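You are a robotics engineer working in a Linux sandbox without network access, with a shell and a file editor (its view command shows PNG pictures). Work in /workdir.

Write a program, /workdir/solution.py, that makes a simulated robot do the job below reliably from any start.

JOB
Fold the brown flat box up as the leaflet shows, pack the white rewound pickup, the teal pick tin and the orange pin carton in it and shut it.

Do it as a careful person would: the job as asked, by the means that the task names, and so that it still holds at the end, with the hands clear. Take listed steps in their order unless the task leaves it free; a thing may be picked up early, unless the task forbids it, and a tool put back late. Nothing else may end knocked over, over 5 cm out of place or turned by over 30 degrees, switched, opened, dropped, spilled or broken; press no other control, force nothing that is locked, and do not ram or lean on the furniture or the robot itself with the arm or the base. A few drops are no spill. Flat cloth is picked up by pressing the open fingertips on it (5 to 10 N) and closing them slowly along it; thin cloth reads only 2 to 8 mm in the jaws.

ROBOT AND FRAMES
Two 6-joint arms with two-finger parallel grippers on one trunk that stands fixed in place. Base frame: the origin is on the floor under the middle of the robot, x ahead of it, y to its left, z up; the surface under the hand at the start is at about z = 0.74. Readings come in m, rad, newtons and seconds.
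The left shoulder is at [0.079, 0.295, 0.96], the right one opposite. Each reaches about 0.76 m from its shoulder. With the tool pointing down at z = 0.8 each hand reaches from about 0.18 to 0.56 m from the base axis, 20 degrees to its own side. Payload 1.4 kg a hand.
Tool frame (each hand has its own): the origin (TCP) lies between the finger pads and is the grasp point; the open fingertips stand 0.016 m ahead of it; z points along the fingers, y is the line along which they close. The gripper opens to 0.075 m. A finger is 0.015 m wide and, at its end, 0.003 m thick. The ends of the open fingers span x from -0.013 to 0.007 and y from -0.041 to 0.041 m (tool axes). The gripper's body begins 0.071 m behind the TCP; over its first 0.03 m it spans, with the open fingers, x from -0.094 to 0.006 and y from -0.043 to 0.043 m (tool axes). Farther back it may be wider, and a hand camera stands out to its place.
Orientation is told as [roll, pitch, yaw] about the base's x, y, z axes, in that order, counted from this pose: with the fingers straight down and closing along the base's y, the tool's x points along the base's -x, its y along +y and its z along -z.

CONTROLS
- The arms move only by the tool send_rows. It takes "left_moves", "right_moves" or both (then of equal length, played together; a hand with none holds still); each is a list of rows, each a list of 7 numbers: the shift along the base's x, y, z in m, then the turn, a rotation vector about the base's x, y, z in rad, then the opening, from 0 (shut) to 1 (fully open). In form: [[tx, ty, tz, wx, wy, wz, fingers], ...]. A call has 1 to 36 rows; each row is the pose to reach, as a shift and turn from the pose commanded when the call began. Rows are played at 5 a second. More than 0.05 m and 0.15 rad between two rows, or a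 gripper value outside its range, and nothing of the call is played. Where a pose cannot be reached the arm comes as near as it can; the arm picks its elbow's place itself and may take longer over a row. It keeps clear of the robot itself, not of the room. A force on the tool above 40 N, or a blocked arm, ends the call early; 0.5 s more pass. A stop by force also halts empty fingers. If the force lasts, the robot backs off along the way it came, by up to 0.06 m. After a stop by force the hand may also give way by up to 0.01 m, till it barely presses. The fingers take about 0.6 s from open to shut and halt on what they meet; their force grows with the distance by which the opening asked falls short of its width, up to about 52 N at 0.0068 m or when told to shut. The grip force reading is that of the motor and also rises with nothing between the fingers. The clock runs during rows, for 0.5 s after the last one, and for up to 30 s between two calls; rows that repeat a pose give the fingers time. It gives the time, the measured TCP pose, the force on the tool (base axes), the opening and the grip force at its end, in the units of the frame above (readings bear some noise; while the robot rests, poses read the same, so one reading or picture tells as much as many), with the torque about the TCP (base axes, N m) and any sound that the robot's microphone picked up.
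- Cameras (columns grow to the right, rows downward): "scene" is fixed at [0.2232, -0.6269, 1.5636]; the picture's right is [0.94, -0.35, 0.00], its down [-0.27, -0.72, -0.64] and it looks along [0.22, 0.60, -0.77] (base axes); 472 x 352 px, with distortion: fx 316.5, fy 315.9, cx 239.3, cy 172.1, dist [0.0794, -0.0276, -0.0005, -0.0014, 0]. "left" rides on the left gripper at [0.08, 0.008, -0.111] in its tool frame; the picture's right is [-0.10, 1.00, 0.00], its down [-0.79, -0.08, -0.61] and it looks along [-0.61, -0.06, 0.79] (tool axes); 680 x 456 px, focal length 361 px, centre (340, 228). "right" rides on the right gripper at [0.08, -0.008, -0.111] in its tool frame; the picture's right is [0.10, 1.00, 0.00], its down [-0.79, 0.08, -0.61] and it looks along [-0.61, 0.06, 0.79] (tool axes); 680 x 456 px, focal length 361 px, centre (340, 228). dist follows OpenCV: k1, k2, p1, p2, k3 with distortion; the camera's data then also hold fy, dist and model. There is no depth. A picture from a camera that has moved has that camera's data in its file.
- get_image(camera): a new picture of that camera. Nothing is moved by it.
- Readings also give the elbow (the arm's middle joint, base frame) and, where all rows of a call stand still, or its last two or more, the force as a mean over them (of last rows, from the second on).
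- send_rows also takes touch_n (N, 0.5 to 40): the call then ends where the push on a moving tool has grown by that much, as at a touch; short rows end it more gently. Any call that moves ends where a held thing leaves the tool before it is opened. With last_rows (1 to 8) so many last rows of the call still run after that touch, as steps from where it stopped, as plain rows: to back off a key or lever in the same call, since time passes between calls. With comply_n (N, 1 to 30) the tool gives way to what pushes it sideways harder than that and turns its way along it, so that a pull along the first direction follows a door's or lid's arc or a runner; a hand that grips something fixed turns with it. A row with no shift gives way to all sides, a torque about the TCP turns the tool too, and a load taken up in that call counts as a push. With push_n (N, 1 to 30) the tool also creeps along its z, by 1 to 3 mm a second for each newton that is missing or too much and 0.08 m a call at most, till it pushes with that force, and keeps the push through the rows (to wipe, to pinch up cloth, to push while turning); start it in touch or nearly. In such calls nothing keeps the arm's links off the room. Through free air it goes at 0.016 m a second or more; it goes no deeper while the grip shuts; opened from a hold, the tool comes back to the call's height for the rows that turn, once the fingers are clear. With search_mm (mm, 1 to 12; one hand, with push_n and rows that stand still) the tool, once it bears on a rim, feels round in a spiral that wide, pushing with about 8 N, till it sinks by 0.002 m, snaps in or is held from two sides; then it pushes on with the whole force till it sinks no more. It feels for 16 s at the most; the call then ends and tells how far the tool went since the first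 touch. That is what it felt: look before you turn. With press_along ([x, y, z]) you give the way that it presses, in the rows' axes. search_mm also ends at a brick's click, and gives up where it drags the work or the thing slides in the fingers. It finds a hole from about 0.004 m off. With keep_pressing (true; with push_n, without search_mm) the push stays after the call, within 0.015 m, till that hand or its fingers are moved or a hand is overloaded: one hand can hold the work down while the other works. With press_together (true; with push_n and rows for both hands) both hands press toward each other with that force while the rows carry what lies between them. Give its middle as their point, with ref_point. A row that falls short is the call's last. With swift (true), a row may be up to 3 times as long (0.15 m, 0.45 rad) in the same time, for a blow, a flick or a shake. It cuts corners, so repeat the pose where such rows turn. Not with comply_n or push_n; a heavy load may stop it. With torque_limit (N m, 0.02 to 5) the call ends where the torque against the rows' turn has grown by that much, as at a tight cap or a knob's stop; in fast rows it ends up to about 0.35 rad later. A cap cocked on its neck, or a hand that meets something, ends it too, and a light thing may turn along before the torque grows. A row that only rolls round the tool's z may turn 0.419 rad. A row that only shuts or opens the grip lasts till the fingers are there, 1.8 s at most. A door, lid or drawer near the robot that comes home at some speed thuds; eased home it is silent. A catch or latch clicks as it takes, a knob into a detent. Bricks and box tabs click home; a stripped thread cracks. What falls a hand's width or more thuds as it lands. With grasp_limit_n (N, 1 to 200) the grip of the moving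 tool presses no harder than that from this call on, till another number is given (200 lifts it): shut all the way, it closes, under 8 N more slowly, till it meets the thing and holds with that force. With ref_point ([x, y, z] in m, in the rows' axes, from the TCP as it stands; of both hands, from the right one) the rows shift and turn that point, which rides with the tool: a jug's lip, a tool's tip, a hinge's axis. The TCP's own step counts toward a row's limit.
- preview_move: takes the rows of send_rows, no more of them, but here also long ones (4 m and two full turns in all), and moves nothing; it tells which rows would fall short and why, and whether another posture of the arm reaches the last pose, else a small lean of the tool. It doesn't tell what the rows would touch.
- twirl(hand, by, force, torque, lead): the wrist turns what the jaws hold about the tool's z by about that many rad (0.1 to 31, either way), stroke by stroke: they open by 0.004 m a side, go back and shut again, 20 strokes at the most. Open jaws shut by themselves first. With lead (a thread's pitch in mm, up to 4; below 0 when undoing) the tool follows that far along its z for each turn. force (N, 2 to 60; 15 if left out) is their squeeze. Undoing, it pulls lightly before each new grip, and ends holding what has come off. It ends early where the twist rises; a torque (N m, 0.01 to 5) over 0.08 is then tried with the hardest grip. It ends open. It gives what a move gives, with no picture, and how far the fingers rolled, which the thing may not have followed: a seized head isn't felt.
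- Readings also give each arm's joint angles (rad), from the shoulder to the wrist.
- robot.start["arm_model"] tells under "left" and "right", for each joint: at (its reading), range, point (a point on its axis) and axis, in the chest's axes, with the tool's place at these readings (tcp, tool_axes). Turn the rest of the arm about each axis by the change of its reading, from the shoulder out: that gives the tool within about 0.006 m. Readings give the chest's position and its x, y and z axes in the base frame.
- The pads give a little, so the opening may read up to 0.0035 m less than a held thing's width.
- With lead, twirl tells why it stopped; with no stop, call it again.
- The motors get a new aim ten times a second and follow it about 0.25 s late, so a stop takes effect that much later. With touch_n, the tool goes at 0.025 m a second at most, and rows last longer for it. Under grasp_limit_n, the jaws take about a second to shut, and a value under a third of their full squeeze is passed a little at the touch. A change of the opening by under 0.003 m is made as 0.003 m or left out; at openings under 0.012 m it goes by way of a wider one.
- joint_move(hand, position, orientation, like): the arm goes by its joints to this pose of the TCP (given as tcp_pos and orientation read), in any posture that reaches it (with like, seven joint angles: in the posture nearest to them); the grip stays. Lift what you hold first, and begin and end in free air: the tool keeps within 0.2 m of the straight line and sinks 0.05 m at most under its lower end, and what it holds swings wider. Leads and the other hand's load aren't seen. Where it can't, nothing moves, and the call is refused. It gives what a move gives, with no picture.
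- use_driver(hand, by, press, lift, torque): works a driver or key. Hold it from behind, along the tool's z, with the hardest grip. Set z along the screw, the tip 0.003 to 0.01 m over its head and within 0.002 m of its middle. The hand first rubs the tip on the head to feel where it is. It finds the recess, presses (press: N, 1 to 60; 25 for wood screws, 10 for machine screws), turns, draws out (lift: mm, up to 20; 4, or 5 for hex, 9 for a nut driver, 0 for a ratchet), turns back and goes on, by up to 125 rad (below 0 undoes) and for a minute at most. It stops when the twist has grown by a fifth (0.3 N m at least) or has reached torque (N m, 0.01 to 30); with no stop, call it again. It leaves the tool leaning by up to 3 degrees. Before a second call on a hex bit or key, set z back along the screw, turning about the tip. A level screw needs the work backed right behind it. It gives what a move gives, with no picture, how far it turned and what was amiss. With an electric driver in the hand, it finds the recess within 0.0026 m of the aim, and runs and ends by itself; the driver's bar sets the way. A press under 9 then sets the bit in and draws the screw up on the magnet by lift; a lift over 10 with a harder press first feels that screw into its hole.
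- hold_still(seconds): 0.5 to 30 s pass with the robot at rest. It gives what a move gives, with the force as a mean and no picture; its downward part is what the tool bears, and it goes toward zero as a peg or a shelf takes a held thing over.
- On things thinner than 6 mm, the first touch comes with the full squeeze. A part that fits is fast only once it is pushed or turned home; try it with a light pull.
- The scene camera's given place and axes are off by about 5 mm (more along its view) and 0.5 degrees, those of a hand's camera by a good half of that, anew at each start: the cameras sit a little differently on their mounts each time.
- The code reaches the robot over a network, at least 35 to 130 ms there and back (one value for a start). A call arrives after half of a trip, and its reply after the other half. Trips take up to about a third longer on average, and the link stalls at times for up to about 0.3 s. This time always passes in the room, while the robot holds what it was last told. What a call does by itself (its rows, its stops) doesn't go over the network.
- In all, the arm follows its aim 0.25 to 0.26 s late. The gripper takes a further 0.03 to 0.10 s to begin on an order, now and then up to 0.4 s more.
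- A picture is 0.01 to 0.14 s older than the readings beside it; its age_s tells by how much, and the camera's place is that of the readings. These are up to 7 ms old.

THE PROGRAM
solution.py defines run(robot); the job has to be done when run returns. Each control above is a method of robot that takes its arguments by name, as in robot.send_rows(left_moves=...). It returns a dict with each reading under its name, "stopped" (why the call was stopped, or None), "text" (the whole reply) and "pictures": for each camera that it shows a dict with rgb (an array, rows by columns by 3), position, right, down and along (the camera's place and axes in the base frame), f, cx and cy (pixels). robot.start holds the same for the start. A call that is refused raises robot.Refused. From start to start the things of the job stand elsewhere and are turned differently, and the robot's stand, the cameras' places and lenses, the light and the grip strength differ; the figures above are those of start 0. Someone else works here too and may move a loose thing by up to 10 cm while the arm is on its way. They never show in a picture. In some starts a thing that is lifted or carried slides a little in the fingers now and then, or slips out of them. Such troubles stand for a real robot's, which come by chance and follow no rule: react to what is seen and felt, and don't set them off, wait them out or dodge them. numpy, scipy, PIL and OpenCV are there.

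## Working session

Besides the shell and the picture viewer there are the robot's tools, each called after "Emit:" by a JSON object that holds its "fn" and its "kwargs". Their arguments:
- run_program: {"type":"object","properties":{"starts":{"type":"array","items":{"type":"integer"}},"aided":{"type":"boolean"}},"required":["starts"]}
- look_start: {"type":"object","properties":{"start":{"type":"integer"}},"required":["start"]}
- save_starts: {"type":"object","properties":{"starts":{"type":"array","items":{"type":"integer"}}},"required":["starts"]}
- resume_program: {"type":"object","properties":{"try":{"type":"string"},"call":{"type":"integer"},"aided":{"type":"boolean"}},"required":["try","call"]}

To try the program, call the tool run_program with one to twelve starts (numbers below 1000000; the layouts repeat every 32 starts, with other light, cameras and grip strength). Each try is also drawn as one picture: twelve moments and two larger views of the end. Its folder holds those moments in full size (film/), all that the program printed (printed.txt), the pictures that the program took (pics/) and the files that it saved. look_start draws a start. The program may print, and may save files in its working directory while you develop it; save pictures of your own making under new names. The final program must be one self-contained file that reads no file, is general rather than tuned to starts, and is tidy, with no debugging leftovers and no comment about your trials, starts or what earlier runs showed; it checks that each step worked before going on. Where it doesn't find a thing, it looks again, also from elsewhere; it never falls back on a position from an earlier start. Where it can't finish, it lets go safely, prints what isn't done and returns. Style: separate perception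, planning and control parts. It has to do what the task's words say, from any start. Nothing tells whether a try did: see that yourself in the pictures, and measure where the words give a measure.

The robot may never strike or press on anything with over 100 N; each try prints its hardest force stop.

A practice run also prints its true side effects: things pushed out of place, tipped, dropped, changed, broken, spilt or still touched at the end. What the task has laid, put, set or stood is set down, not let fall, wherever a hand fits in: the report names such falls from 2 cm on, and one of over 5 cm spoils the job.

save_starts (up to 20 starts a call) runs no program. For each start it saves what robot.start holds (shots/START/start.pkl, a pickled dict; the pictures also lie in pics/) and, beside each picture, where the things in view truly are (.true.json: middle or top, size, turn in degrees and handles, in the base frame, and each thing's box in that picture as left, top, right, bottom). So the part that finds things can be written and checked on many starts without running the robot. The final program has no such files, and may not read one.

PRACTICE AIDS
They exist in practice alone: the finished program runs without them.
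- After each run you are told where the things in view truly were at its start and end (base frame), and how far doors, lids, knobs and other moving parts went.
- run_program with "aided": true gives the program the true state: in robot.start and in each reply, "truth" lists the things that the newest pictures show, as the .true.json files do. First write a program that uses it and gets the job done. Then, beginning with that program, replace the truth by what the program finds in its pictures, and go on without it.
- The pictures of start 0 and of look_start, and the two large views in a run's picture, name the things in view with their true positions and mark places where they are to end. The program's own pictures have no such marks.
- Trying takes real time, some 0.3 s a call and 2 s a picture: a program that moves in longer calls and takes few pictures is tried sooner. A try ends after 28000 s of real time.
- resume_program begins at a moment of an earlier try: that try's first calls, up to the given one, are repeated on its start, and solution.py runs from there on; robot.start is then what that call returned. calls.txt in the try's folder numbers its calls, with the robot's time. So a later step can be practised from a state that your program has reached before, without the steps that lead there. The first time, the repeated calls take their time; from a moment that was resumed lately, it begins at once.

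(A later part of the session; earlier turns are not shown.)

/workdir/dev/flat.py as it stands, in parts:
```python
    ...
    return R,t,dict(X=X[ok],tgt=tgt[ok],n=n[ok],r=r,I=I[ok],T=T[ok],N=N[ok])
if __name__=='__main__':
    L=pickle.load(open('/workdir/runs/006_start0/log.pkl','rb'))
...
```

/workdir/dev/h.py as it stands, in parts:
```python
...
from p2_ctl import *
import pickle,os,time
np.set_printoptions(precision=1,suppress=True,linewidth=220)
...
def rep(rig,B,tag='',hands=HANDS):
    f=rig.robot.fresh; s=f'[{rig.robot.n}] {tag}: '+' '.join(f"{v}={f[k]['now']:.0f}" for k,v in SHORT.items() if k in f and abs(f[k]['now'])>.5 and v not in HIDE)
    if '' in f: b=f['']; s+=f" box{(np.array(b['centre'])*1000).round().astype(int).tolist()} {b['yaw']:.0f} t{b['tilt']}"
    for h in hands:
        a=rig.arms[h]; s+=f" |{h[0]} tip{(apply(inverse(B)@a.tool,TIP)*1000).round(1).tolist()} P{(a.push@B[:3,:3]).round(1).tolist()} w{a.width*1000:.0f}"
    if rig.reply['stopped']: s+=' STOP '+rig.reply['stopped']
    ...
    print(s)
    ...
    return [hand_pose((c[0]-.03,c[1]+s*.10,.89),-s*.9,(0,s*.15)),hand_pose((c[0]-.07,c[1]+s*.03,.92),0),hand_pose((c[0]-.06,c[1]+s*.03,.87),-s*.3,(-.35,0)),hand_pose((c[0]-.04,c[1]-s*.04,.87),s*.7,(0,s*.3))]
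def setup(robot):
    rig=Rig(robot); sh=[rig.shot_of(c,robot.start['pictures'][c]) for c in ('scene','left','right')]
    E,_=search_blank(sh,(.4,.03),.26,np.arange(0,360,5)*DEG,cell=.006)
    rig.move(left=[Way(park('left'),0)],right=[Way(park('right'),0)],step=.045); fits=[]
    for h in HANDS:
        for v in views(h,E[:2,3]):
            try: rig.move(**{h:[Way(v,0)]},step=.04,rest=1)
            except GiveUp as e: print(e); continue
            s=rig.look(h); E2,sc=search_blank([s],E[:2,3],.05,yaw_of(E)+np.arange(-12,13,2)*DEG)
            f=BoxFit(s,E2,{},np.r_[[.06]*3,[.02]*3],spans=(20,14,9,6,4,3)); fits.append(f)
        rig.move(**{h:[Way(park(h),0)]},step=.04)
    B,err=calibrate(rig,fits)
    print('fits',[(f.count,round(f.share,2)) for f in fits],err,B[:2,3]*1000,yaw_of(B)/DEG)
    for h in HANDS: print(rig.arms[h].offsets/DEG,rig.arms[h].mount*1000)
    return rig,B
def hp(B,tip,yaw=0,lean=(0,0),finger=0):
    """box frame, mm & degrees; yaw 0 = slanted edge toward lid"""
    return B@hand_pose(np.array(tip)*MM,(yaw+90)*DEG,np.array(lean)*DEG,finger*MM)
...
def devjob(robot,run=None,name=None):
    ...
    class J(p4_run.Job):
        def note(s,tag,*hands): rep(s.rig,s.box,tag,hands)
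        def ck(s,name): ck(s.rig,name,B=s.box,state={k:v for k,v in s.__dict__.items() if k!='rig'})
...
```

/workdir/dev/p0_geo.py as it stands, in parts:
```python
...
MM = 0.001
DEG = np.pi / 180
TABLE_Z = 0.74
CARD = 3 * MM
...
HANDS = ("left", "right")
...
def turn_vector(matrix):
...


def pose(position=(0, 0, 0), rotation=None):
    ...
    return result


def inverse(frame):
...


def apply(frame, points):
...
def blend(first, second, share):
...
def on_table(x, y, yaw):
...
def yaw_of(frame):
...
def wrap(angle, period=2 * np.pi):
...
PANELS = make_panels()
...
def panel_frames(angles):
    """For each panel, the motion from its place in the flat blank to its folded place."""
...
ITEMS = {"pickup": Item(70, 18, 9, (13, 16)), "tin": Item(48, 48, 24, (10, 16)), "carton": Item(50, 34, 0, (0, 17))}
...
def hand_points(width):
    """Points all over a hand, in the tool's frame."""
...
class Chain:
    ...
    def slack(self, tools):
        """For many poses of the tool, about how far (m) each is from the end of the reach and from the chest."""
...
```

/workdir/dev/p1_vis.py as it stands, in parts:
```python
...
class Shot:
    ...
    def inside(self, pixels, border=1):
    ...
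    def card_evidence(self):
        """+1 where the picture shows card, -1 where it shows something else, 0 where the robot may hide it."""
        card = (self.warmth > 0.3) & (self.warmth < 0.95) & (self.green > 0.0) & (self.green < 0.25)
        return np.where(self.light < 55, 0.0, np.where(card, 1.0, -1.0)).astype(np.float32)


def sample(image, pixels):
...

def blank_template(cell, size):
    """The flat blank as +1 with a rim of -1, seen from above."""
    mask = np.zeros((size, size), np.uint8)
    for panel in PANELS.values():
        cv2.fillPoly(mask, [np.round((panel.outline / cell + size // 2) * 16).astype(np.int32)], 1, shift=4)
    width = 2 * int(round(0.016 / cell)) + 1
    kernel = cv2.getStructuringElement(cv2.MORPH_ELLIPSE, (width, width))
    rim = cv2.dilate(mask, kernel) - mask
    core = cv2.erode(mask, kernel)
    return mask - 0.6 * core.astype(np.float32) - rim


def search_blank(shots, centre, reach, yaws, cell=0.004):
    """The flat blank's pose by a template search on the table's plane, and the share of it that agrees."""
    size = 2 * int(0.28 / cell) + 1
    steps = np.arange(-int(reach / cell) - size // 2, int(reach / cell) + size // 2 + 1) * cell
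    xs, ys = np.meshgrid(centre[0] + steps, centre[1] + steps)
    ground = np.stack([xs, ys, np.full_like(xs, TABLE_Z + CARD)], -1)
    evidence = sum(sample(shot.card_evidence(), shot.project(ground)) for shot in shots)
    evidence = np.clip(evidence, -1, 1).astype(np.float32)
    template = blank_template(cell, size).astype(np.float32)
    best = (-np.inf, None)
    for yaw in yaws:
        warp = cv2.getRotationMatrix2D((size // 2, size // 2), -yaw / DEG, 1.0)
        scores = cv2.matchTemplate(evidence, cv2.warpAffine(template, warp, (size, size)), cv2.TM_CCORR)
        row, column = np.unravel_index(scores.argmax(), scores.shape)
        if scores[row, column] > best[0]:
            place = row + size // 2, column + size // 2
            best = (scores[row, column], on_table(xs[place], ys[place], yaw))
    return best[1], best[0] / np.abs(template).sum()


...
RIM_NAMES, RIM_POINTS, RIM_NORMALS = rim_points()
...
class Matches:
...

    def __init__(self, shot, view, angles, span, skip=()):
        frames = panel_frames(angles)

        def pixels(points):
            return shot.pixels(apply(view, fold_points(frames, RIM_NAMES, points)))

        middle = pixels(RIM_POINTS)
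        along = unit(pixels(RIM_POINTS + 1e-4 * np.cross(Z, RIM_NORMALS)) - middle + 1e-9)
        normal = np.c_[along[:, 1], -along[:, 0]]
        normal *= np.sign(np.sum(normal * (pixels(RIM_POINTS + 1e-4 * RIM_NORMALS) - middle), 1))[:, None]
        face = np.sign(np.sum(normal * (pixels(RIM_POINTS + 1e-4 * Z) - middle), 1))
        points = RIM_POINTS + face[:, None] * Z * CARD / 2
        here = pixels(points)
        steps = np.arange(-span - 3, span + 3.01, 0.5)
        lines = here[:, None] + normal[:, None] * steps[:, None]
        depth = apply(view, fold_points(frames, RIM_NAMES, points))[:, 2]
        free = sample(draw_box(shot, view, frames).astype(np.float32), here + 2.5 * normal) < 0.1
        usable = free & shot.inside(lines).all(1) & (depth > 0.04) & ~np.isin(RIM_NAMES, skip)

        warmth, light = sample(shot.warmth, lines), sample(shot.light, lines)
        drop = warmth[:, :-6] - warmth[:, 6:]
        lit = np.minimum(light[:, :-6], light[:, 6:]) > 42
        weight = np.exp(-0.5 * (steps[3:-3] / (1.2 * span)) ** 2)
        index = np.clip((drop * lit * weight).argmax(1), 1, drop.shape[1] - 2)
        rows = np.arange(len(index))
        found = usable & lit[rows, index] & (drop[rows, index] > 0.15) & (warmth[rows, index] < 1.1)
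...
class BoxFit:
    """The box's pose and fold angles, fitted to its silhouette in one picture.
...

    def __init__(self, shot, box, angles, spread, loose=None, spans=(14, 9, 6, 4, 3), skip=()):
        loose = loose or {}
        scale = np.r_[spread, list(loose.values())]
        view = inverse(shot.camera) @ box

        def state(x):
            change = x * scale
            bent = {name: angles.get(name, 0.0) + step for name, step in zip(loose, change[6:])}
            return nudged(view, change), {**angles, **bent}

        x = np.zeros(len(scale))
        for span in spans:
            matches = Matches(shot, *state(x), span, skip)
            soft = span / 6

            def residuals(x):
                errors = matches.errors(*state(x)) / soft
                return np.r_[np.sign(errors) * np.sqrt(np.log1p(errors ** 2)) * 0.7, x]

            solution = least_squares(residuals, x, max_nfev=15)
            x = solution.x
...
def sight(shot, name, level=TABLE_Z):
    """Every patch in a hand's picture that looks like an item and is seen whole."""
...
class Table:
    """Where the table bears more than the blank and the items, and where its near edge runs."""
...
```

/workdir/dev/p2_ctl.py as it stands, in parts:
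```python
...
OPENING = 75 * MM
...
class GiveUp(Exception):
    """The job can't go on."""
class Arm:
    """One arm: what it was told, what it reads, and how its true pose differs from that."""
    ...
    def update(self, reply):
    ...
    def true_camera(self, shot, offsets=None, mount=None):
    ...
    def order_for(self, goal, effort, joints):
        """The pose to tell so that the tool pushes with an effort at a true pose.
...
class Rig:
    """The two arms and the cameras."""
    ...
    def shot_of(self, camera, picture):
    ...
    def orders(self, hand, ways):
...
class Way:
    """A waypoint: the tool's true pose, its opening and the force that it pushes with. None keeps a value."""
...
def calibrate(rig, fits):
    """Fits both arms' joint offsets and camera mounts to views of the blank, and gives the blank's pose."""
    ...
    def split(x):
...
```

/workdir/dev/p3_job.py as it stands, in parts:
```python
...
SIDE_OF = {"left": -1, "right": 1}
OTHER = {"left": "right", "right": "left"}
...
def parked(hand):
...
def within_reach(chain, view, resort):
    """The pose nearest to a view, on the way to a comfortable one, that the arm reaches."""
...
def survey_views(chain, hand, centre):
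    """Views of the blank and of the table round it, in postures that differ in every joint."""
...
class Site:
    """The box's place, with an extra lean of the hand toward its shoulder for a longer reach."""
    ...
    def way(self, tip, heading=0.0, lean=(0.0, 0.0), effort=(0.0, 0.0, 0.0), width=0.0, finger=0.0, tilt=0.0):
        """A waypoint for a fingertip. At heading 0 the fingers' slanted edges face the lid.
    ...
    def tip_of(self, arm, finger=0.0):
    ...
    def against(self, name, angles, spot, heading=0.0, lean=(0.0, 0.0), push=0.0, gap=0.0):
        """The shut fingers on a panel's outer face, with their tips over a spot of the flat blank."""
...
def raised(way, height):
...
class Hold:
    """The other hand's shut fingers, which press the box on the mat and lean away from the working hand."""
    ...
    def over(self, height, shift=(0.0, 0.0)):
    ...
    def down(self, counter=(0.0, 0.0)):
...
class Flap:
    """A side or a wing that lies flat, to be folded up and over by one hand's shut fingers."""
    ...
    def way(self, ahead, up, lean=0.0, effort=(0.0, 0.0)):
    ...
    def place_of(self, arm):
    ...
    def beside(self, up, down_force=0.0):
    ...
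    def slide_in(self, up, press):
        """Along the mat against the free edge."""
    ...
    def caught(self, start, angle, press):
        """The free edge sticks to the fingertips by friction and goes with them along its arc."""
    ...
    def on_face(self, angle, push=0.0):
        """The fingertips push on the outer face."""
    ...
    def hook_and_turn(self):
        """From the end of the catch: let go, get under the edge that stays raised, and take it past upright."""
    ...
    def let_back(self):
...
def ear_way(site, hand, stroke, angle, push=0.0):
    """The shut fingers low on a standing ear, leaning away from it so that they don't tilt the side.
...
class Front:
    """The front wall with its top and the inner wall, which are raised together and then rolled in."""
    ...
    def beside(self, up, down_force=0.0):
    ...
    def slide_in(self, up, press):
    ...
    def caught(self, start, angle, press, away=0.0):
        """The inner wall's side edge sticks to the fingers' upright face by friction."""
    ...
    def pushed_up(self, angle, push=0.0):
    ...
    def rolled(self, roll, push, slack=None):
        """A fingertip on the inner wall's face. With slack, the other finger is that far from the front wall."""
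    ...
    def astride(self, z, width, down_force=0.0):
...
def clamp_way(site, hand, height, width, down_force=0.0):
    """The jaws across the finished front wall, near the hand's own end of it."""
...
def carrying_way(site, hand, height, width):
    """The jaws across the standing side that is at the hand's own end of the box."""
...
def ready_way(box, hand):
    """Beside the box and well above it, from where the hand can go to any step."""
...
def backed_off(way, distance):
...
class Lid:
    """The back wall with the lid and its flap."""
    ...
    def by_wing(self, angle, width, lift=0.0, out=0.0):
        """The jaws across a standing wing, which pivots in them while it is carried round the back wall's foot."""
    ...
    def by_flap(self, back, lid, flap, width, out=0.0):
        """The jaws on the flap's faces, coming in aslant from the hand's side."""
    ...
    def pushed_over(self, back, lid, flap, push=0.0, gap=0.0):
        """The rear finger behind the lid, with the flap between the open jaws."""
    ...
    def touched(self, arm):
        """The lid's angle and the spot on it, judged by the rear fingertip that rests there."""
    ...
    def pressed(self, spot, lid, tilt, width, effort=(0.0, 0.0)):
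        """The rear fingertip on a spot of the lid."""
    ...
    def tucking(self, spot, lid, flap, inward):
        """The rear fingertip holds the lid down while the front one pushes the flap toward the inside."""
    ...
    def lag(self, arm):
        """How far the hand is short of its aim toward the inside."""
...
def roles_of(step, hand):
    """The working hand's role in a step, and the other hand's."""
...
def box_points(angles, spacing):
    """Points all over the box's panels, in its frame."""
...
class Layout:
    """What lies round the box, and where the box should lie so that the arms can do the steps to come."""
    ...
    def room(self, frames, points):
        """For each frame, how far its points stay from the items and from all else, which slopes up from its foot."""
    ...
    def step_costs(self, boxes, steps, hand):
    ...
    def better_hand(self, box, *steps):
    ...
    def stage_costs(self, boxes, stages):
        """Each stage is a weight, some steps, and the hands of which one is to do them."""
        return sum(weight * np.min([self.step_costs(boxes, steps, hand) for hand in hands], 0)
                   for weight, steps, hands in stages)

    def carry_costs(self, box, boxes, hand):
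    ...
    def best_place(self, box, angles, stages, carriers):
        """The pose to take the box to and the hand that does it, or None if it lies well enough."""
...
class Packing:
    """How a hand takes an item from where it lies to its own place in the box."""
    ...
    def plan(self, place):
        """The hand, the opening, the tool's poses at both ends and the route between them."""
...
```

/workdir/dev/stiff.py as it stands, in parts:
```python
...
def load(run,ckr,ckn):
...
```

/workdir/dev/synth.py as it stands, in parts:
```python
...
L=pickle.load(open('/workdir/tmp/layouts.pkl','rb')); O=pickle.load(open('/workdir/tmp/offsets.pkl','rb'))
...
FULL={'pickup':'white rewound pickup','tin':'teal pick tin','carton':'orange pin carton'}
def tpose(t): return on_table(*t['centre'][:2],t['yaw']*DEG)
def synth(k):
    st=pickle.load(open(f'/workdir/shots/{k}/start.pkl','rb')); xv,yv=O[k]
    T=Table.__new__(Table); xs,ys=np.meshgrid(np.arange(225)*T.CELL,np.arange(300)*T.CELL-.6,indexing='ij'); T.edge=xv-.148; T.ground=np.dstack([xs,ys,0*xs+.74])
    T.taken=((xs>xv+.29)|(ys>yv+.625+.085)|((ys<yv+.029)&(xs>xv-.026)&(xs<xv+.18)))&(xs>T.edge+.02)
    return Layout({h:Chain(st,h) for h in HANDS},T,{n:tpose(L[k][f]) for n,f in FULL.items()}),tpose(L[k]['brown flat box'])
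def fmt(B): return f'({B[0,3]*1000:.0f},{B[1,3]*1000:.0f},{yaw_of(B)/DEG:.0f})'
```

```bash
cd /workdir; python3 - <<'E'
s=open('dev/p1_vis.py').read()
a=s.index('def blank_template'); b=s.index('    width = 2 * int(round(0.016')
s=s[:a]+'''def box_template(angles, eye, cell, size):
    """What the box covers of the table as +1 with a rim of -1, for an eye given in the box's frame."""
    mask, frames = np.zeros((size, size), np.uint8), panel_frames(angles)
    for name, panel in PANELS.items():
        corners = apply(frames[name], np.c_[panel.outline, np.full(len(panel.outline), CARD)])
        shadow = eye + (corners - eye) * (eye[2] - CARD) / np.maximum(eye[2] - corners[:, 2:], 0.05)
        cv2.fillPoly(mask, [np.round((shadow[:, :2] / cell + size // 2) * 16).astype(np.int32)], 1, shift=4)
'''+s[b:]
s=s.replace('''def search_blank(shots, centre, reach, yaws, cell=0.004):
    """The flat blank's pose by a template search on the table's plane, and the share of it that agrees."""
    size = 2 * int(0.28 / cell) + 1
''','''def search_box(shots, guess, angles, reach, turns, cell=0.004):
    """The box's pose by a template search on the table's plane, within a reach and some turns of a guess."""
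    size, centre, yaws = 2 * int(0.28 / cell) + 1, guess[:2, 3], yaw_of(guess) + turns * DEG
''')
s=s.replace("template = blank_template(cell, size).astype(np.float32)","template = box_template(angles, apply(inverse(guess), shots[0].camera[:3, 3]), cell, size).astype(np.float32)")
s=s.replace("    return best[1], best[0] / np.abs(template).sum()","    return best[1]")
s=s.replace("np.where(self.light < 55, 0.0,","np.where((self.light < 55) | (self.hidden > 0), 0.0,")
s=s.replace("usable = free & shot.inside(lines).all(1) & (depth > 0.04) & ~np.isin(RIM_NAMES, skip)","usable = free & shot.inside(lines).all(1) & (depth > 0.04) & (sample(shot.hidden, here) == 0)")
s=s.replace("span, skip=()):","span):").replace("spans=(14, 9, 6, 4, 3), skip=()):","spans=(20, 14, 9, 6, 4, 3)):").replace("*state(x), span, skip)","*state(x), span)")
open('dev/p1_vis.py','w').write(s)
s=open('dev/h.py').read()
a=s.index('def setup(robot)'); b=s.index('def hp(B')
s=s[:a]+s[b:]
s=s.replace("def note(s,tag,*hands): rep(s.rig,s.box,tag,hands)","def note(s,tag,*hands): rep(s.rig,s.box,f\"{s.rig.reply.get('time',0):.0f}s {tag}\",hands)")
open('dev/h.py','w').write(s)
E
cat > dev/p4_run.py <<'E'
from p3_job import *  # DEV
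# ============================================================================
# The job, step by step
# ============================================================================

SET_TIME = 4.5
FULL_GRIP = {"grasp_limit_n": 200}
LATCHED = {"left side": 90, "right side": 90, "left front ear": 90, "right front ear": 90,
           "front": 89.5, "top": 81, "inner": 98}


def apart(first, second):
    """How far two poses of the box differ at its ends."""
    return np.linalg.norm(first[:2, 3] - second[:2, 3]) + 0.12 * abs(wrap(yaw_of(first) - yaw_of(second)))


class Job:
    def __init__(self, robot):
        self.rig = Rig(robot)
        self.chains = {hand: arm.chain for hand, arm in self.rig.arms.items()}
        self.box, self.table = None, None
        self.angles, self.items, self.packed = {}, {}, {}
        self.stages = []

    def note(self, *args):  # DEV
        pass  # DEV

    def ck(self, *args):  # DEV
        pass  # DEV

    @property
    def layout(self):
        return Layout(self.chains, self.table, self.items)

    # ---- Looking

    def survey(self):
        """Finds the blank, and from close views of it how each arm's true pose differs from its readings."""
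        rig, all_round = self.rig, np.arange(0, 360, 5)
        shots = [rig.shot_of(camera, picture) for camera, picture in rig.robot.start["pictures"].items()]
        rig.move(**{hand: [parked(hand)] for hand in HANDS}, step=0.045)
        guess = search_box(shots, on_table(0.4, 0.03, 0.0), {}, 0.26, all_round, 0.006)
        fits = []
        for hand in HANDS:
            for view in survey_views(self.chains[hand], hand, guess[:2, 3]):
                rig.move(**{hand: [view]}, step=0.04, rest=1)
                shot = rig.look(hand)
                if not fits:
                    guess = search_box([shot], guess, {}, 0.14, all_round, 0.006)
                seen = search_box([shot], guess, {}, 0.05, np.arange(-12, 13, 2))
                fits.append(BoxFit(shot, seen, {}, np.r_[[0.06] * 3, [0.02] * 3]))
            rig.move(**{hand: [parked(hand)]}, step=0.04)
        self.box, misfits = calibrate(rig, fits)
        print("fits", [(fit.count, round(fit.share, 2)) for fit in fits], misfits, self.box[:2, 3] / MM, yaw_of(self.box) / DEG)  # DEV
        shots = [fit.shot for fit in fits]
        for shot in shots:
            shot.camera = rig.arms[shot.hand].true_camera(shot)
        for name in ITEMS:
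            self.spot(name, shots)
        self.table = Table(shots, self.box, self.items)
        print("items", {name: (place[:2, 3] / MM).round() for name, place in self.items.items()}, self.table.edge)  # DEV

    def spot(self, name, shots):
        """Notes where an item lies on the table, if the pictures show it."""
        sightings = [sighting for shot in shots for sighting in sight(shot, name)
                     if np.abs(sighting.pose[:2, 3] - self.box[:2, 3]).max() < 0.42]
        if sightings:
            self.items[name] = min(sightings, key=lambda sighting: sighting.doubt).pose
        return bool(sightings)

    def locate(self, hand):
        """Fits the box and its loose folds anew in a hand's picture."""
        shot = self.rig.look(hand)
        angles = {name: angle * DEG for name, angle in self.angles.items()}
        loose = {name: 7 * DEG for name in self.angles if "inner" not in self.angles or name not in LATCHED}
        spread = np.array([0.02, 0.02, 0.04, 0.006, 0.006, 0.002])
        fit = BoxFit(shot, self.box, angles, spread, loose)
        if fit.share < 0.75 or fit.count < 50:
            found = search_box([shot], self.box, angles, 0.12, np.arange(-45, 46, 3))
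            fit = max(fit, BoxFit(shot, found, angles, spread, loose), key=lambda fit: fit.count)
        print("  fit", fit.count, round(fit.share, 2), apply(inverse(self.box), fit.box[:3, 3]) / MM, round(wrap(yaw_of(fit.box) - yaw_of(self.box)) / DEG, 1), {"".join(w[0] for w in name.split()): round(fit.angles[name] / DEG) for name in loose})  # DEV
        self.box = on_table(*fit.box[:2, 3], yaw_of(fit.box))
        self.angles.update({name: fit.angles[name] / DEG for name in loose})
        for name in list(self.items):
            self.spot(name, [shot])
        return shot

    # ---- Getting ready for a step

    def stand_by(self, *hands):
        self.rig.move(**{hand: [Way(within_reach(self.chains[hand], ready_way(self.box, hand).pose, parked(hand).pose))]
                         for hand in hands}, step=0.04)

    def sites(self, step, hand):
        return [role.site(self.chains, self.box) for role in roles_of(step, hand)]

    def arrange(self):
        """Takes the box to where the next stages are within reach, unless it lies well enough."""
        carriers = [hand for hand in HANDS if hand + " side" in self.angles]
        move = self.layout.best_place(self.box, self.angles, self.stages, carriers) if carriers else None
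        if move:
            self.carry(*move)

    def carry(self, goal, hand):
        """Draws the box over the mat by a standing side."""
        rig, grip = self.rig, roles_of("carry", hand)[0]
        print("carry", hand, goal[:2, 3] / MM, yaw_of(goal) / DEG)  # DEV
        rig.move(**{hand: [carrying_way(grip.site(self.chains, self.box, goal), hand, 100, 40)]}, rest=1)
        self.locate(hand)
        site = grip.site(self.chains, self.box, goal)
        rig.move(**{hand: [carrying_way(site, hand, 70, 40), carrying_way(site, hand, 22, 40)]})
        rig.move(**{hand: [carrying_way(site, hand, 22, 0)]}, rest=3, limits={"grasp_limit_n": 25})
        self.note("gripped", hand)  # DEV
        sites = [Site(blend(self.box, goal, share), site.ease) for share in np.linspace(0, 1, 7)]
        rig.move(**{hand: [carrying_way(site, hand, 27, 0) for site in sites] + [carrying_way(sites[-1], hand, 22, 0)]},
                 step=0.012, swing=0.06, rest=1)
        self.note("drawn", hand)  # DEV
        rig.move(**{hand: [carrying_way(sites[-1], hand, height, 36) for height in (22, 22, 100)]}, limits=FULL_GRIP, rest=1)
        self.box = goal
        self.locate(hand)
        self.note("carried", hand)  # DEV
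        self.stand_by(hand)

    def approach(self, step, hands, hover):
        """Brings a hand over its work and finds the box from there. Gives the hand, its site and the other hand's."""
        for _ in range(3):
            self.arrange()
            layout, before = self.layout, self.box
            hand = min(hands, key=lambda hand: layout.step_costs(before[None], self.stages[0][0], hand)[0])
            self.rig.move(**{hand: [hover(self.sites(step, hand)[0], hand)]}, rest=1)
            self.locate(hand)
            if apart(before, self.box) < 20 * MM:
                break
            self.stand_by(hand)
        print(step, hand, [site.ease.tolist() for site in self.sites(step, hand)])  # DEV
        return hand, *self.sites(step, hand)

    # ---- Folding

    def fold_flap(self, kind, hands):
        """Creases a flat side or wing far past upright, so that it springs back to upright."""
        hand, site, held = self.approach(kind, hands, lambda site, hand: Flap(site, hand, kind).beside(85))
        rig, arm, flap, hold = self.rig, self.rig.arms[hand], Flap(site, hand, kind), Hold(held, OTHER[hand], kind)
        press = 13
        rig.move(**{hand: [flap.beside(80), flap.beside(12)], hold.hand: [hold.over(85), hold.over(12)]})
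        rig.move(**{hand: [flap.beside(-3, 4)], hold.hand: [hold.down()]}, step=0.012)
        counter = hold.down(-0.5 * press * flap.inward[:2])
        rig.move(**{hand: flap.slide_in(flap.place_of(arm)[1], press), hold.hand: [hold.down()] * 2 + [counter]},
                 step=0.005)
        self.note("push", hand)  # DEV
        start = flap.place_of(arm)
        rig.move(**{hand: [flap.caught(start, angle, press - 1) for angle in steps(0, flap.catch, 6)]}, rest=3)
        self.note("caught", hand)  # DEV
        rig.move(**{hand: flap.hook_and_turn(), hold.hand: [hold.down()]}, step=0.012)
        self.note("turned", hand)  # DEV
        rig.move(**{hand: [flap.on_face(angle, np.interp(angle, [130, flap.peak], [4, 14]))
                           for angle in steps(135, flap.peak, 6)]})
        self.note("peak", hand)  # DEV
        rig.wait(SET_TIME)
        rig.move(**{hand: flap.let_back()})
        rig.move(**{hold.hand: [hold.over(2), hold.over(85)]})
        self.angles[f"{hand} {kind}"] = 0.58 * flap.peak
        self.note("folded", hand)  # DEV
        self.stand_by(*HANDS)
        return hand

    def turn_ears(self, hands):
        hand, site, held = self.approach("front ear", hands,
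                                         lambda site, hand: site.way((SIDE_OF[hand] * 125, -70, 95)))
        rig, side, on_lid = self.rig, SIDE_OF[hand], Hold(held, OTHER[hand], "front ear")
        rig.move(**{on_lid.hand: [on_lid.over(85), on_lid.over(12), on_lid.down()]})
        for stroke, first, peak, last in (("front first", -45, 60, 20), ("front second", 20, 148, 70)):
            self.ear_stroke(site, hand, stroke, first, peak, last)
        site, held = self.sites("back ear", hand)
        on_floor = Hold(held, OTHER[hand], "back ear")
        rig.move(**{hand: [site.way((side * 125, 0, 80))], on_floor.hand: [
            on_lid.over(2), on_lid.over(70), on_floor.over(70), on_floor.over(12), on_floor.down()]})
        self.ear_stroke(site, hand, "back", -45, 143, 60)
        nudge = [site.against(hand + " side", {hand + " side": angle}, (side * 128, 0), 0, (side * 20, 0), push)
                 for angle, push in ((70, 0), (94, 1.5))]
        rig.move(**{hand: [raised(nudge[0], 45), *nudge, nudge[1], nudge[0], raised(nudge[0], 50)]}, step=0.02)
        rig.move(**{on_floor.hand: [on_floor.over(2), on_floor.over(85)]})
        self.angles.update({hand + " side": 90, hand + " front ear": 86, hand + " back ear": 84})
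        self.note("ears", hand)  # DEV
        self.stand_by(*HANDS)
        return hand

    def ear_stroke(self, site, hand, stroke, first, peak, last):
        start = ear_way(site, hand, stroke, first)
        self.rig.move(**{hand: [raised(start, 50), start] + [ear_way(site, hand, stroke, angle, 1.4)
                                                              for angle in steps(first + 10, peak, 14)]})
        self.note(stroke, hand)  # DEV
        if peak > 90:
            self.rig.wait(SET_TIME - 1)
        back = [ear_way(site, hand, stroke, angle) for angle in steps(peak - 15, last, 20)]
        self.rig.move(**{hand: back + [raised(back[-1], 50)]})

    def fold_front(self, hands):
        hand, site, held = self.approach("catch", hands, lambda site, hand: Front(site, hand).beside(95))
        self.lift_front(hand, Front(site, hand), Hold(held, OTHER[hand], "catch"))
        site, held = self.sites("roll", hand)
        self.roll_front(hand, Front(site, hand), Hold(held, OTHER[hand], "roll"))
        self.latch_front(hand, Front(site, hand))
        self.angles.update(LATCHED)
        self.stand_by(*HANDS)
        return hand

    def lift_front(self, hand, front, hold):
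        rig, arm, press = self.rig, self.rig.arms[hand], 10
        rig.move(**{hand: [front.beside(90), front.beside(12)], hold.hand: [hold.over(90), hold.over(12)]})
        rig.move(**{hand: [front.beside(-3, 4)], hold.hand: [hold.down()]}, step=0.012)
        rig.move(**{hand: front.slide_in(front.site.tip_of(arm)[2], press),
                    hold.hand: [hold.down()] * 2 + [hold.down((front.side * 0.6 * press, 0))]}, step=0.005)
        self.note("push", hand)  # DEV
        start = front.site.tip_of(arm)
        rig.move(**{hand: [front.caught(start, angle, press) for angle in steps(0, 82, 6)]}, swing=0.07)
        self.note("caught", hand)  # DEV
        rig.wait(SET_TIME - 1)
        rig.move(**{hand: [front.caught(start, 82, 0), front.caught(start, 82, 0, 20)], hold.hand: [hold.down()]})
        rig.move(**{hold.hand: [hold.over(2), hold.over(12)]})
        self.note("lifted", hand)  # DEV

    def roll_front(self, hand, front, hold):
        rig, side = self.rig, front.side
        start = front.pushed_up(33)
        rig.move(**{hand: [front.site.way((side * 120, -135, 95), side * 30, (side * 15, 0)), raised(start, 50), start],
                    hold.hand: [hold.over(12), hold.down()]})
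        rig.move(**{hand: [front.pushed_up(angle, np.interp(angle, [40, 75], [0, 2.5])) for angle in steps(40, 88, 8)]
                    + [front.rolled(roll, 5) for roll in steps(10, 50, 10)]
                    + [front.rolled(roll, 6, 6) for roll in steps(60, 100, 10)]})
        self.note("rolled", hand)  # DEV
        rig.move(**{hold.hand: [hold.over(2), hold.over(15), hold.over(55, (-side * 20, 14)), hold.over(80, (-side * 90, 24))]})
        rig.move(**{hand: [front.rolled(roll, 7, 2) for roll in steps(110, 130, 10)]})
        self.note("r130", hand)  # DEV

    def latch_front(self, hand, front):
        """The jaws squeeze the tabs over their slots, then ease off while pressing down so that the tabs drop in."""
        rig = self.rig
        rig.move(**{hand: [front.rolled(roll, 2, -2) for roll in steps(140, 160, 10)]})
        height, rig.heard = front.site.tip_of(rig.arms[hand])[2], []
        for _, grip in product(range(3), (200, 22, 15, 10)):
            if grip == 200:
                rig.move(**{hand: [front.astride(height + 2, 14), front.astride(height + 6, 0)]}, rest=4, limits=FULL_GRIP)
            else:
                rig.move(**{hand: [front.astride(height, 0, 20)]}, rest=3, limits={"grasp_limit_n": grip})
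            clicks = "".join(rig.heard).count("click")
            heard = list(rig.heard); self.note(f"latch {grip}", hand); rig.heard = heard  # DEV
            if clicks >= 2:
                break
        else:
            raise GiveUp("the inner wall's tabs don't click in")
        rig.move(**{hand: [front.astride(height, 0), front.astride(height, 34), front.astride(height, 34), front.astride(85, 34)]},
                 limits=FULL_GRIP)
        self.note("front", hand)  # DEV

    def fold_back(self, hands):
        hand, site, held = self.approach("back", hands, lambda site, hand: raised(Lid(site, hand).by_wing(0, 34), 75))
        rig, holder = self.rig, OTHER[hand]
        rig.move(**{holder: [clamp_way(held, holder, 85, 30), clamp_way(held, holder, 16, 30)]})
        rig.move(**{holder: [clamp_way(held, holder, 16, 0)]}, rest=2)
        rig.move(**{holder: [clamp_way(held, holder, 16, 0, 8)]})
        self.raise_back(hand, Lid(site, hand))
        self.locate(hand)
        self.crease_flap(hand, Lid(Site(self.box), hand))
        rig.move(**{holder: [clamp_way(held, holder, 16, width) for width in (0, 30, 30)] + [clamp_way(held, holder, 85, 30)]})
        self.stand_by(*HANDS)
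        return hand

    def raise_back(self, hand, lid):
        rig = self.rig
        rig.move(**{hand: [raised(lid.by_wing(0, 34), 70), lid.by_wing(0, 34)]})
        rig.move(**{hand: [lid.by_wing(0, 0)]}, rest=3, limits={"grasp_limit_n": 14})
        self.note("wing held", hand)  # DEV
        rig.move(**{hand: [lid.by_wing(angle, 0, 3) for angle in steps(6, 102, 6)]})
        self.note("up", hand)  # DEV
        rig.wait(SET_TIME)
        rig.move(**{hand: [lid.by_wing(angle, 0) for angle in steps(95, 62, 8)]})
        rig.move(**{hand: [lid.by_wing(62, 30), lid.by_wing(62, 30), lid.by_wing(62, 30, out=60)]}, limits=FULL_GRIP)
        self.note("let go", hand)  # DEV
        self.angles.update(back=46, lid=0)

    def crease_flap(self, hand, lid, peak=120):
        rig, back, bend = self.rig, self.angles["back"], self.angles["lid"]
        upright, rest = 90 - back - bend, 0.57 * peak
        rig.move(**{hand: [lid.by_flap(back, bend, upright + 20, 54, 70), lid.by_flap(back, bend, upright, 54, 45),
                           lid.by_flap(back, bend, upright, 54)]})
        rig.move(**{hand: [lid.by_flap(back, bend, upright, 0)]}, rest=3)
        self.note("pinched", hand)  # DEV
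        rig.move(**{hand: [lid.by_flap(np.interp(angle, [upright, peak], [back, back - 10]), bend, angle, 0)
                           for angle in steps(upright + 10, peak, 10)]})
        self.note("peak", hand)  # DEV
        rig.wait(3)
        rig.move(**{hand: [lid.by_flap(back, bend, rest, width) for width in (0, 20, 20)] + [lid.by_flap(back, bend, rest, 20, 60)]})
        self.note("flap", hand)  # DEV
        self.angles.update(back=back - 4, flap=rest)

    # ---- Packing

    def plan_packing(self, name):
        others = {other: place for other, place in self.items.items() if other != name}
        packed = {other: self.box @ place for other, place in self.packed.items()}
        packing = Packing(Layout(self.chains, self.table, others), self.box, self.angles, name, packed)
        return packing, *packing.plan(self.items[name])

    def pack(self, name):
        rig = self.rig
        packing, hand, width, pick, put, route = self.plan_packing(name)
        wide = min(width + packing.PICK_PLAY, OPENING)
        rig.move(**{hand: [raised(Way(pick, wide), 140), raised(Way(pick, wide), 85)]}, rest=1)
        before = self.items[name]  # DEV
        print(name, hand, self.spot(name, [rig.look(hand)]), (self.items[name] - before)[:2, 3] / MM)  # DEV
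        packing, hand, width, pick, put, route = self.plan_packing(name)
        rig.move(**{hand: [raised(Way(pick, wide), 40), raised(Way(pick, wide), 20)]})
        rig.move(**{hand: [Way(pick, wide)]}, step=0.008, rest=1)
        rig.move(**{hand: [Way(pick, 0.0)]}, rest=4, limits={"grasp_limit_n": 18})
        self.note("picked", hand)  # DEV
        stopped = rig.move(**{hand: [Way(tool, 0.0) for tool in route]}, retries=0, rest=1)
        self.note(f"over {stopped}", hand)  # DEV
        rig.move(**{hand: [raised(Way(put, 0.0), 12)]}, step=0.015, retries=0)
        rig.move(**{hand: [Way(put, 0.0, -2 * Z)]}, step=0.006, retries=0, rest=1)
        self.note("put", hand)  # DEV
        loose = Way(put, rig.arms[hand].width + packing.PUT_PLAY + 2 * MM)
        rig.move(**{hand: [loose, loose, loose, raised(loose, 25), raised(loose, 90)]}, step=0.02, rest=1)
        del self.items[name]
        self.packed[name] = inverse(self.box) @ packing.slot
        shot = self.locate(hand)
        print([(apply(inverse(self.box), s.pose[:3, 3]) / MM, round(s.doubt / MM, 1)) for s in sight(shot, name, TABLE_Z + CARD)])  # DEV
        self.note("packed", hand)  # DEV
        self.stand_by(hand)

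    # ---- Shutting

    def shut(self, hands):
        def hover(site, hand):
            return backed_off(Lid(site, hand).pushed_over(self.angles["back"], self.angles["lid"], 68, gap=14), 70)

        hand, site, held = self.approach("shut", hands, hover)
        rig, lid, corner = self.rig, Lid(site, hand), Hold(held, OTHER[hand], "shut")
        back, bend, flap = self.angles["back"], self.angles["lid"], 68
        self.angles["flap"] = flap
        start = lid.pushed_over(back, bend, flap, gap=14)
        rig.move(**{hand: [backed_off(start, 70), start], corner.hand: [corner.over(100), corner.over(56)]})
        rig.move(**{corner.hand: [corner.down()]})
        rig.move(**{hand: [lid.pushed_over(angle, np.interp(angle, [50, 90], [bend, 12]), flap, np.interp(angle, [50, 90], [0, 2.3]))
                           for angle in steps(back, 90, 7)]
                    + [lid.pushed_over(90, angle, flap, 2.3) for angle in steps(18, 56, 6)]}, rest=1)
        self.note("over", hand, corner.hand)  # DEV
        self.tuck(hand, lid, corner)
        self.stand_by(*HANDS)
        return hand

    def tuck(self, hand, lid, corner):
        """Bends the flap in with one fingertip till it is over the inside, lowers it there and presses the lid."""
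        rig, arm = self.rig, self.rig.arms[hand]
        angle, spot = lid.touched(arm)
        rest, inward = self.angles["flap"], 1.5
        rig.move(**{hand: [lid.tucking(spot, angle, flap, np.interp(flap, [rest, 118], [-1.4, inward]))
                           for flap in steps(rest - 4, 118, 7)]}, step=0.01)
        for lid_angle in (angle, 64, 68, 72, 76):
            self.note(f"bent {lid.lag(arm):.1f} {inward:.1f}", hand)  # DEV
            inward = np.clip(inward + 0.2 * lid.lag(arm), -2, 5)
            rig.move(**{hand: [lid.tucking(spot, lid_angle, 118, inward)]})
        self.note(f"dipped {lid.lag(arm):.1f}", hand)  # DEV
        width = arm.grip * OPENING / MM
        rig.move(**{hand: [lid.pressed(spot, lid_angle, tilt, width + wider, (0, -4))
                           for lid_angle, tilt, wider in ((77, 18, 5), (79, 10, 11), (82, 3, 17))]}, step=0.01, swing=0.06)
        self.note("peeled", hand)  # DEV
        rig.move(**{corner.hand: [corner.over(46), corner.over(60), raised(corner.over(60), 40)]})
        rig.move(**{hand: [lid.pressed(spot, 86, -3, 62, (0, -4)), lid.pressed(spot, 90, -7, 62, (0, -10))]}, step=0.01)
        self.note("pressed", hand)  # DEV
        rig.wait(SET_TIME + 1)
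        rest = lid.pressed(spot, 90, -7, 62)
        rig.move(**{hand: [rest, raised(rest, 12), raised(rest, 70)]}, step=0.01)
        self.note("shut", hand)  # DEV

    # ---- The whole job

    def begin(self):
        self.survey()
        first = self.layout.better_hand(self.box, "side", "carry")
        self.stages = [(("side",), (first,)), (("side",), (OTHER[first],)),
                       *[(("front ear", "back ear"), (hand,)) for hand in HANDS], (("catch", "roll"), HANDS),
                       *[(("wing",), (hand,)) for hand in HANDS], (("back",), HANDS), (("shut",), HANDS)]

    def next_stage(self):
        (step, *_), hands = self.stages[0]
        if step in Flap.KINDS:
            self.fold_flap(step, hands)
        elif step == "shut":
            for name in Packing.PLACES:
                if name not in self.packed:
                    self.pack(name)
            self.ck("packed")  # DEV
            self.shut(hands)
        else:
            {"front ear": self.turn_ears, "catch": self.fold_front, "back": self.fold_back}[step](hands)
        self.stages.pop(0)
        self.ck(f"s{9 - len(self.stages)}")  # DEV
E
python3 - <<'E'
s=open('/workdir/dev/p3_job.py').read()
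s=s.replace('''        """Each stage is a weight, some steps, and the hands of which one is to do them."""
        return sum(weight * np.min([self.step_costs(boxes, steps, hand) for hand in hands], 0)
                   for weight, steps, hands in stages)
''','''        """Each stage is some steps and the hands of which one is to do them. Later ones count less."""
        costs = [np.min([self.step_costs(boxes, steps, hand) for hand in hands], 0) for steps, hands in stages]
        return costs[0] + 0.5 * sum(np.minimum(cost, 2 * self.CARRY_COST) for cost in costs[1:])
''')
open('/workdir/dev/p3_job.py','w').write(s)
E
cat > dev/fake.py <<'E'
"""offline robot that tracks its aims perfectly; checks reach and clearances"""
from synth import *
import p4_run
class FakeRig(Rig):
    def __init__(s,start):
        s.arms={h:Arm(start,h) for h in HANDS}; s.heard=[]; s.t=0; s.worst={}; s.reply={'stopped':None}; s.job=None
        for a in s.arms.values(): a.aim=a.tool
    def wait(s,seconds=.5): s.t+=seconds
    def look(s,c): return None
    def send(s,orders,limits):
        n=len(next(iter(orders.values()))); s.t+=n*.2+.7; j=s.job
        if limits.get('grasp_limit_n')==22: s.heard=['click click']
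        if j: lay=j.layout; bp=box_points(j.angles,4); tree=cKDTree(apply(j.box,bp))
        for i in range(n):
            for h,o in orders.items():
                a=s.arms[h]; told,way=o[i]
                if np.linalg.norm(told[:3,3]-a.told[:3,3])>.05: s.worst['ROW']=-1
                if np.linalg.norm(turn_vector(told[:3,:3]@a.told[:3,:3].T))>.15: s.worst['TURN']=-1
                a.joints=a.order_for(way.pose,way.effort,a.joints)[1]; a.told=told; a.aim=way.pose; a.grip=way.width/OPENING; a.effort=way.effort; a.width=way.width
                s.low(h[0]+'sl',a.chain.slack(way.pose)*1000+8)
                if j:
                    P=hand_points(a.width); s.low(h[0]+'room',lay.room(way.pose[None],P)[0]*1000+6)
                    s.low(h[0]+'body',tree.query(apply(way.pose,P[P[:,2]<-.045]),distance_upper_bound=.03)[0].min()*1000)
            P={h:apply(a.aim,hand_points(a.grip*OPENING)) for h,a in s.arms.items()}
            s.low('hands',cKDTree(P['left']).query(P['right'],distance_upper_bound=.03)[0].min()*1000)
        return None,n-1
    def low(s,k,v): s.worst[k]=min(s.worst.get(k,99),v)
def fakejob(k):
    st=pickle.load(open(f'/workdir/shots/{k}/start.pkl','rb')); lay,B=synth(k)
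    class J(p4_run.Job):
        def __init__(s): s.rig=FakeRig(st); s.chains=lay.chains; s.box=B; s.angles={}; s.lines=[]; s.table=lay.table; s.items={n:tpose(L[k][f]) for n,f in FULL.items()}; s.packed={}
        def survey(s): s.rig.move(**{h:[parked(h)] for h in HANDS}); s.rig.worst={}; s.rig.t=40; s.rig.job=s
        def locate(s,*a,**k): pass
        def spot(s,*a): return True
        def ck(s,n): s.note(n); s.lines.append('\n   '+n) if s.lines and s.lines[-1][0]!='\n' else 0
        def carry(s,goal,hand): s.lines.append(f'>{hand[0]}{fmt(goal)}'); super().carry(goal,hand)
        def note(s,tag,*h):
            bad={k:round(v) for k,v in s.rig.worst.items() if v<8}; s.rig.worst={}
            if tag in('picked','over None') or tag[:5]=='drawn': bad={k:v for k,v in bad.items() if k[1:] not in('room','body')}
            if bad: s.lines.append(f'{tag}/{h[0][0] if h else ""}{bad}'.replace("'",''))
    return J()
if __name__=='__main__':
    import io,contextlib
    p4_run.sight=lambda *a:[]
    for k in map(int,sys.argv[1:]):
        j=fakejob(k)
        with contextlib.redirect_stdout(io.StringIO()):
            try:
                j.begin()
                while j.stages: j.next_stage()
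            except GiveUp as e: j.lines.append(f'GIVEUP {e} at {j.stages[0]}')
        print(k,round(j.rig.t),' '.join(l for l in j.lines if l[0]!='\n'),flush=True)
E
sed -i 's/^import pickle,os,time/import pickle,os,time,sys/' dev/h.py
export OMP_NUM_THREADS=1 OPENBLAS_NUM_THREADS=1; cd dev; time (python3 fake.py 23 7 > ../tmp/c.txt 2>&1 & python3 fake.py 2 27 > ../tmp/d.txt 2>&1; wait); cat ../tmp/c.txt ../tmp/d.txt
```

```text
23 453 rolled/l{hands: 3} r130/l{hands: 1} peak/r{rbody: 0} flap/r{rbody: 1} over/l{lbody: 4}
7 471 >l(393,103,-90) back/r{rsl: 5} ears/r{rsl: 8} rolled/l{hands: 3} r130/l{hands: 1} push/r{rbody: 6} caught/r{rbody: 6} peak/l{lbody: 0} flap/l{lbody: 1} picked/l{hands: 0} over None/l{hands: 1} over/l{lbody: 4}
2 468 >l(393,35,-83) rolled/r{hands: 3} r130/r{hands: 1} peak/l{lbody: 0} flap/l{lbody: 1} picked/r{rsl: 5} over/l{lbody: 4}
27 394 >l(400,-29,-80) rolled/l{hands: 3} r130/l{hands: 1} wing held/l{lsl: 5} peak/l{lbody: 0} flap/l{lbody: 1} GIVEUP the right arm can't reach [ 0.7 -0.3  0.9] at (('shut',), ('left', 'right'))
real	0m48.857s
user	1m31.169s
sys	0m1.545s
```

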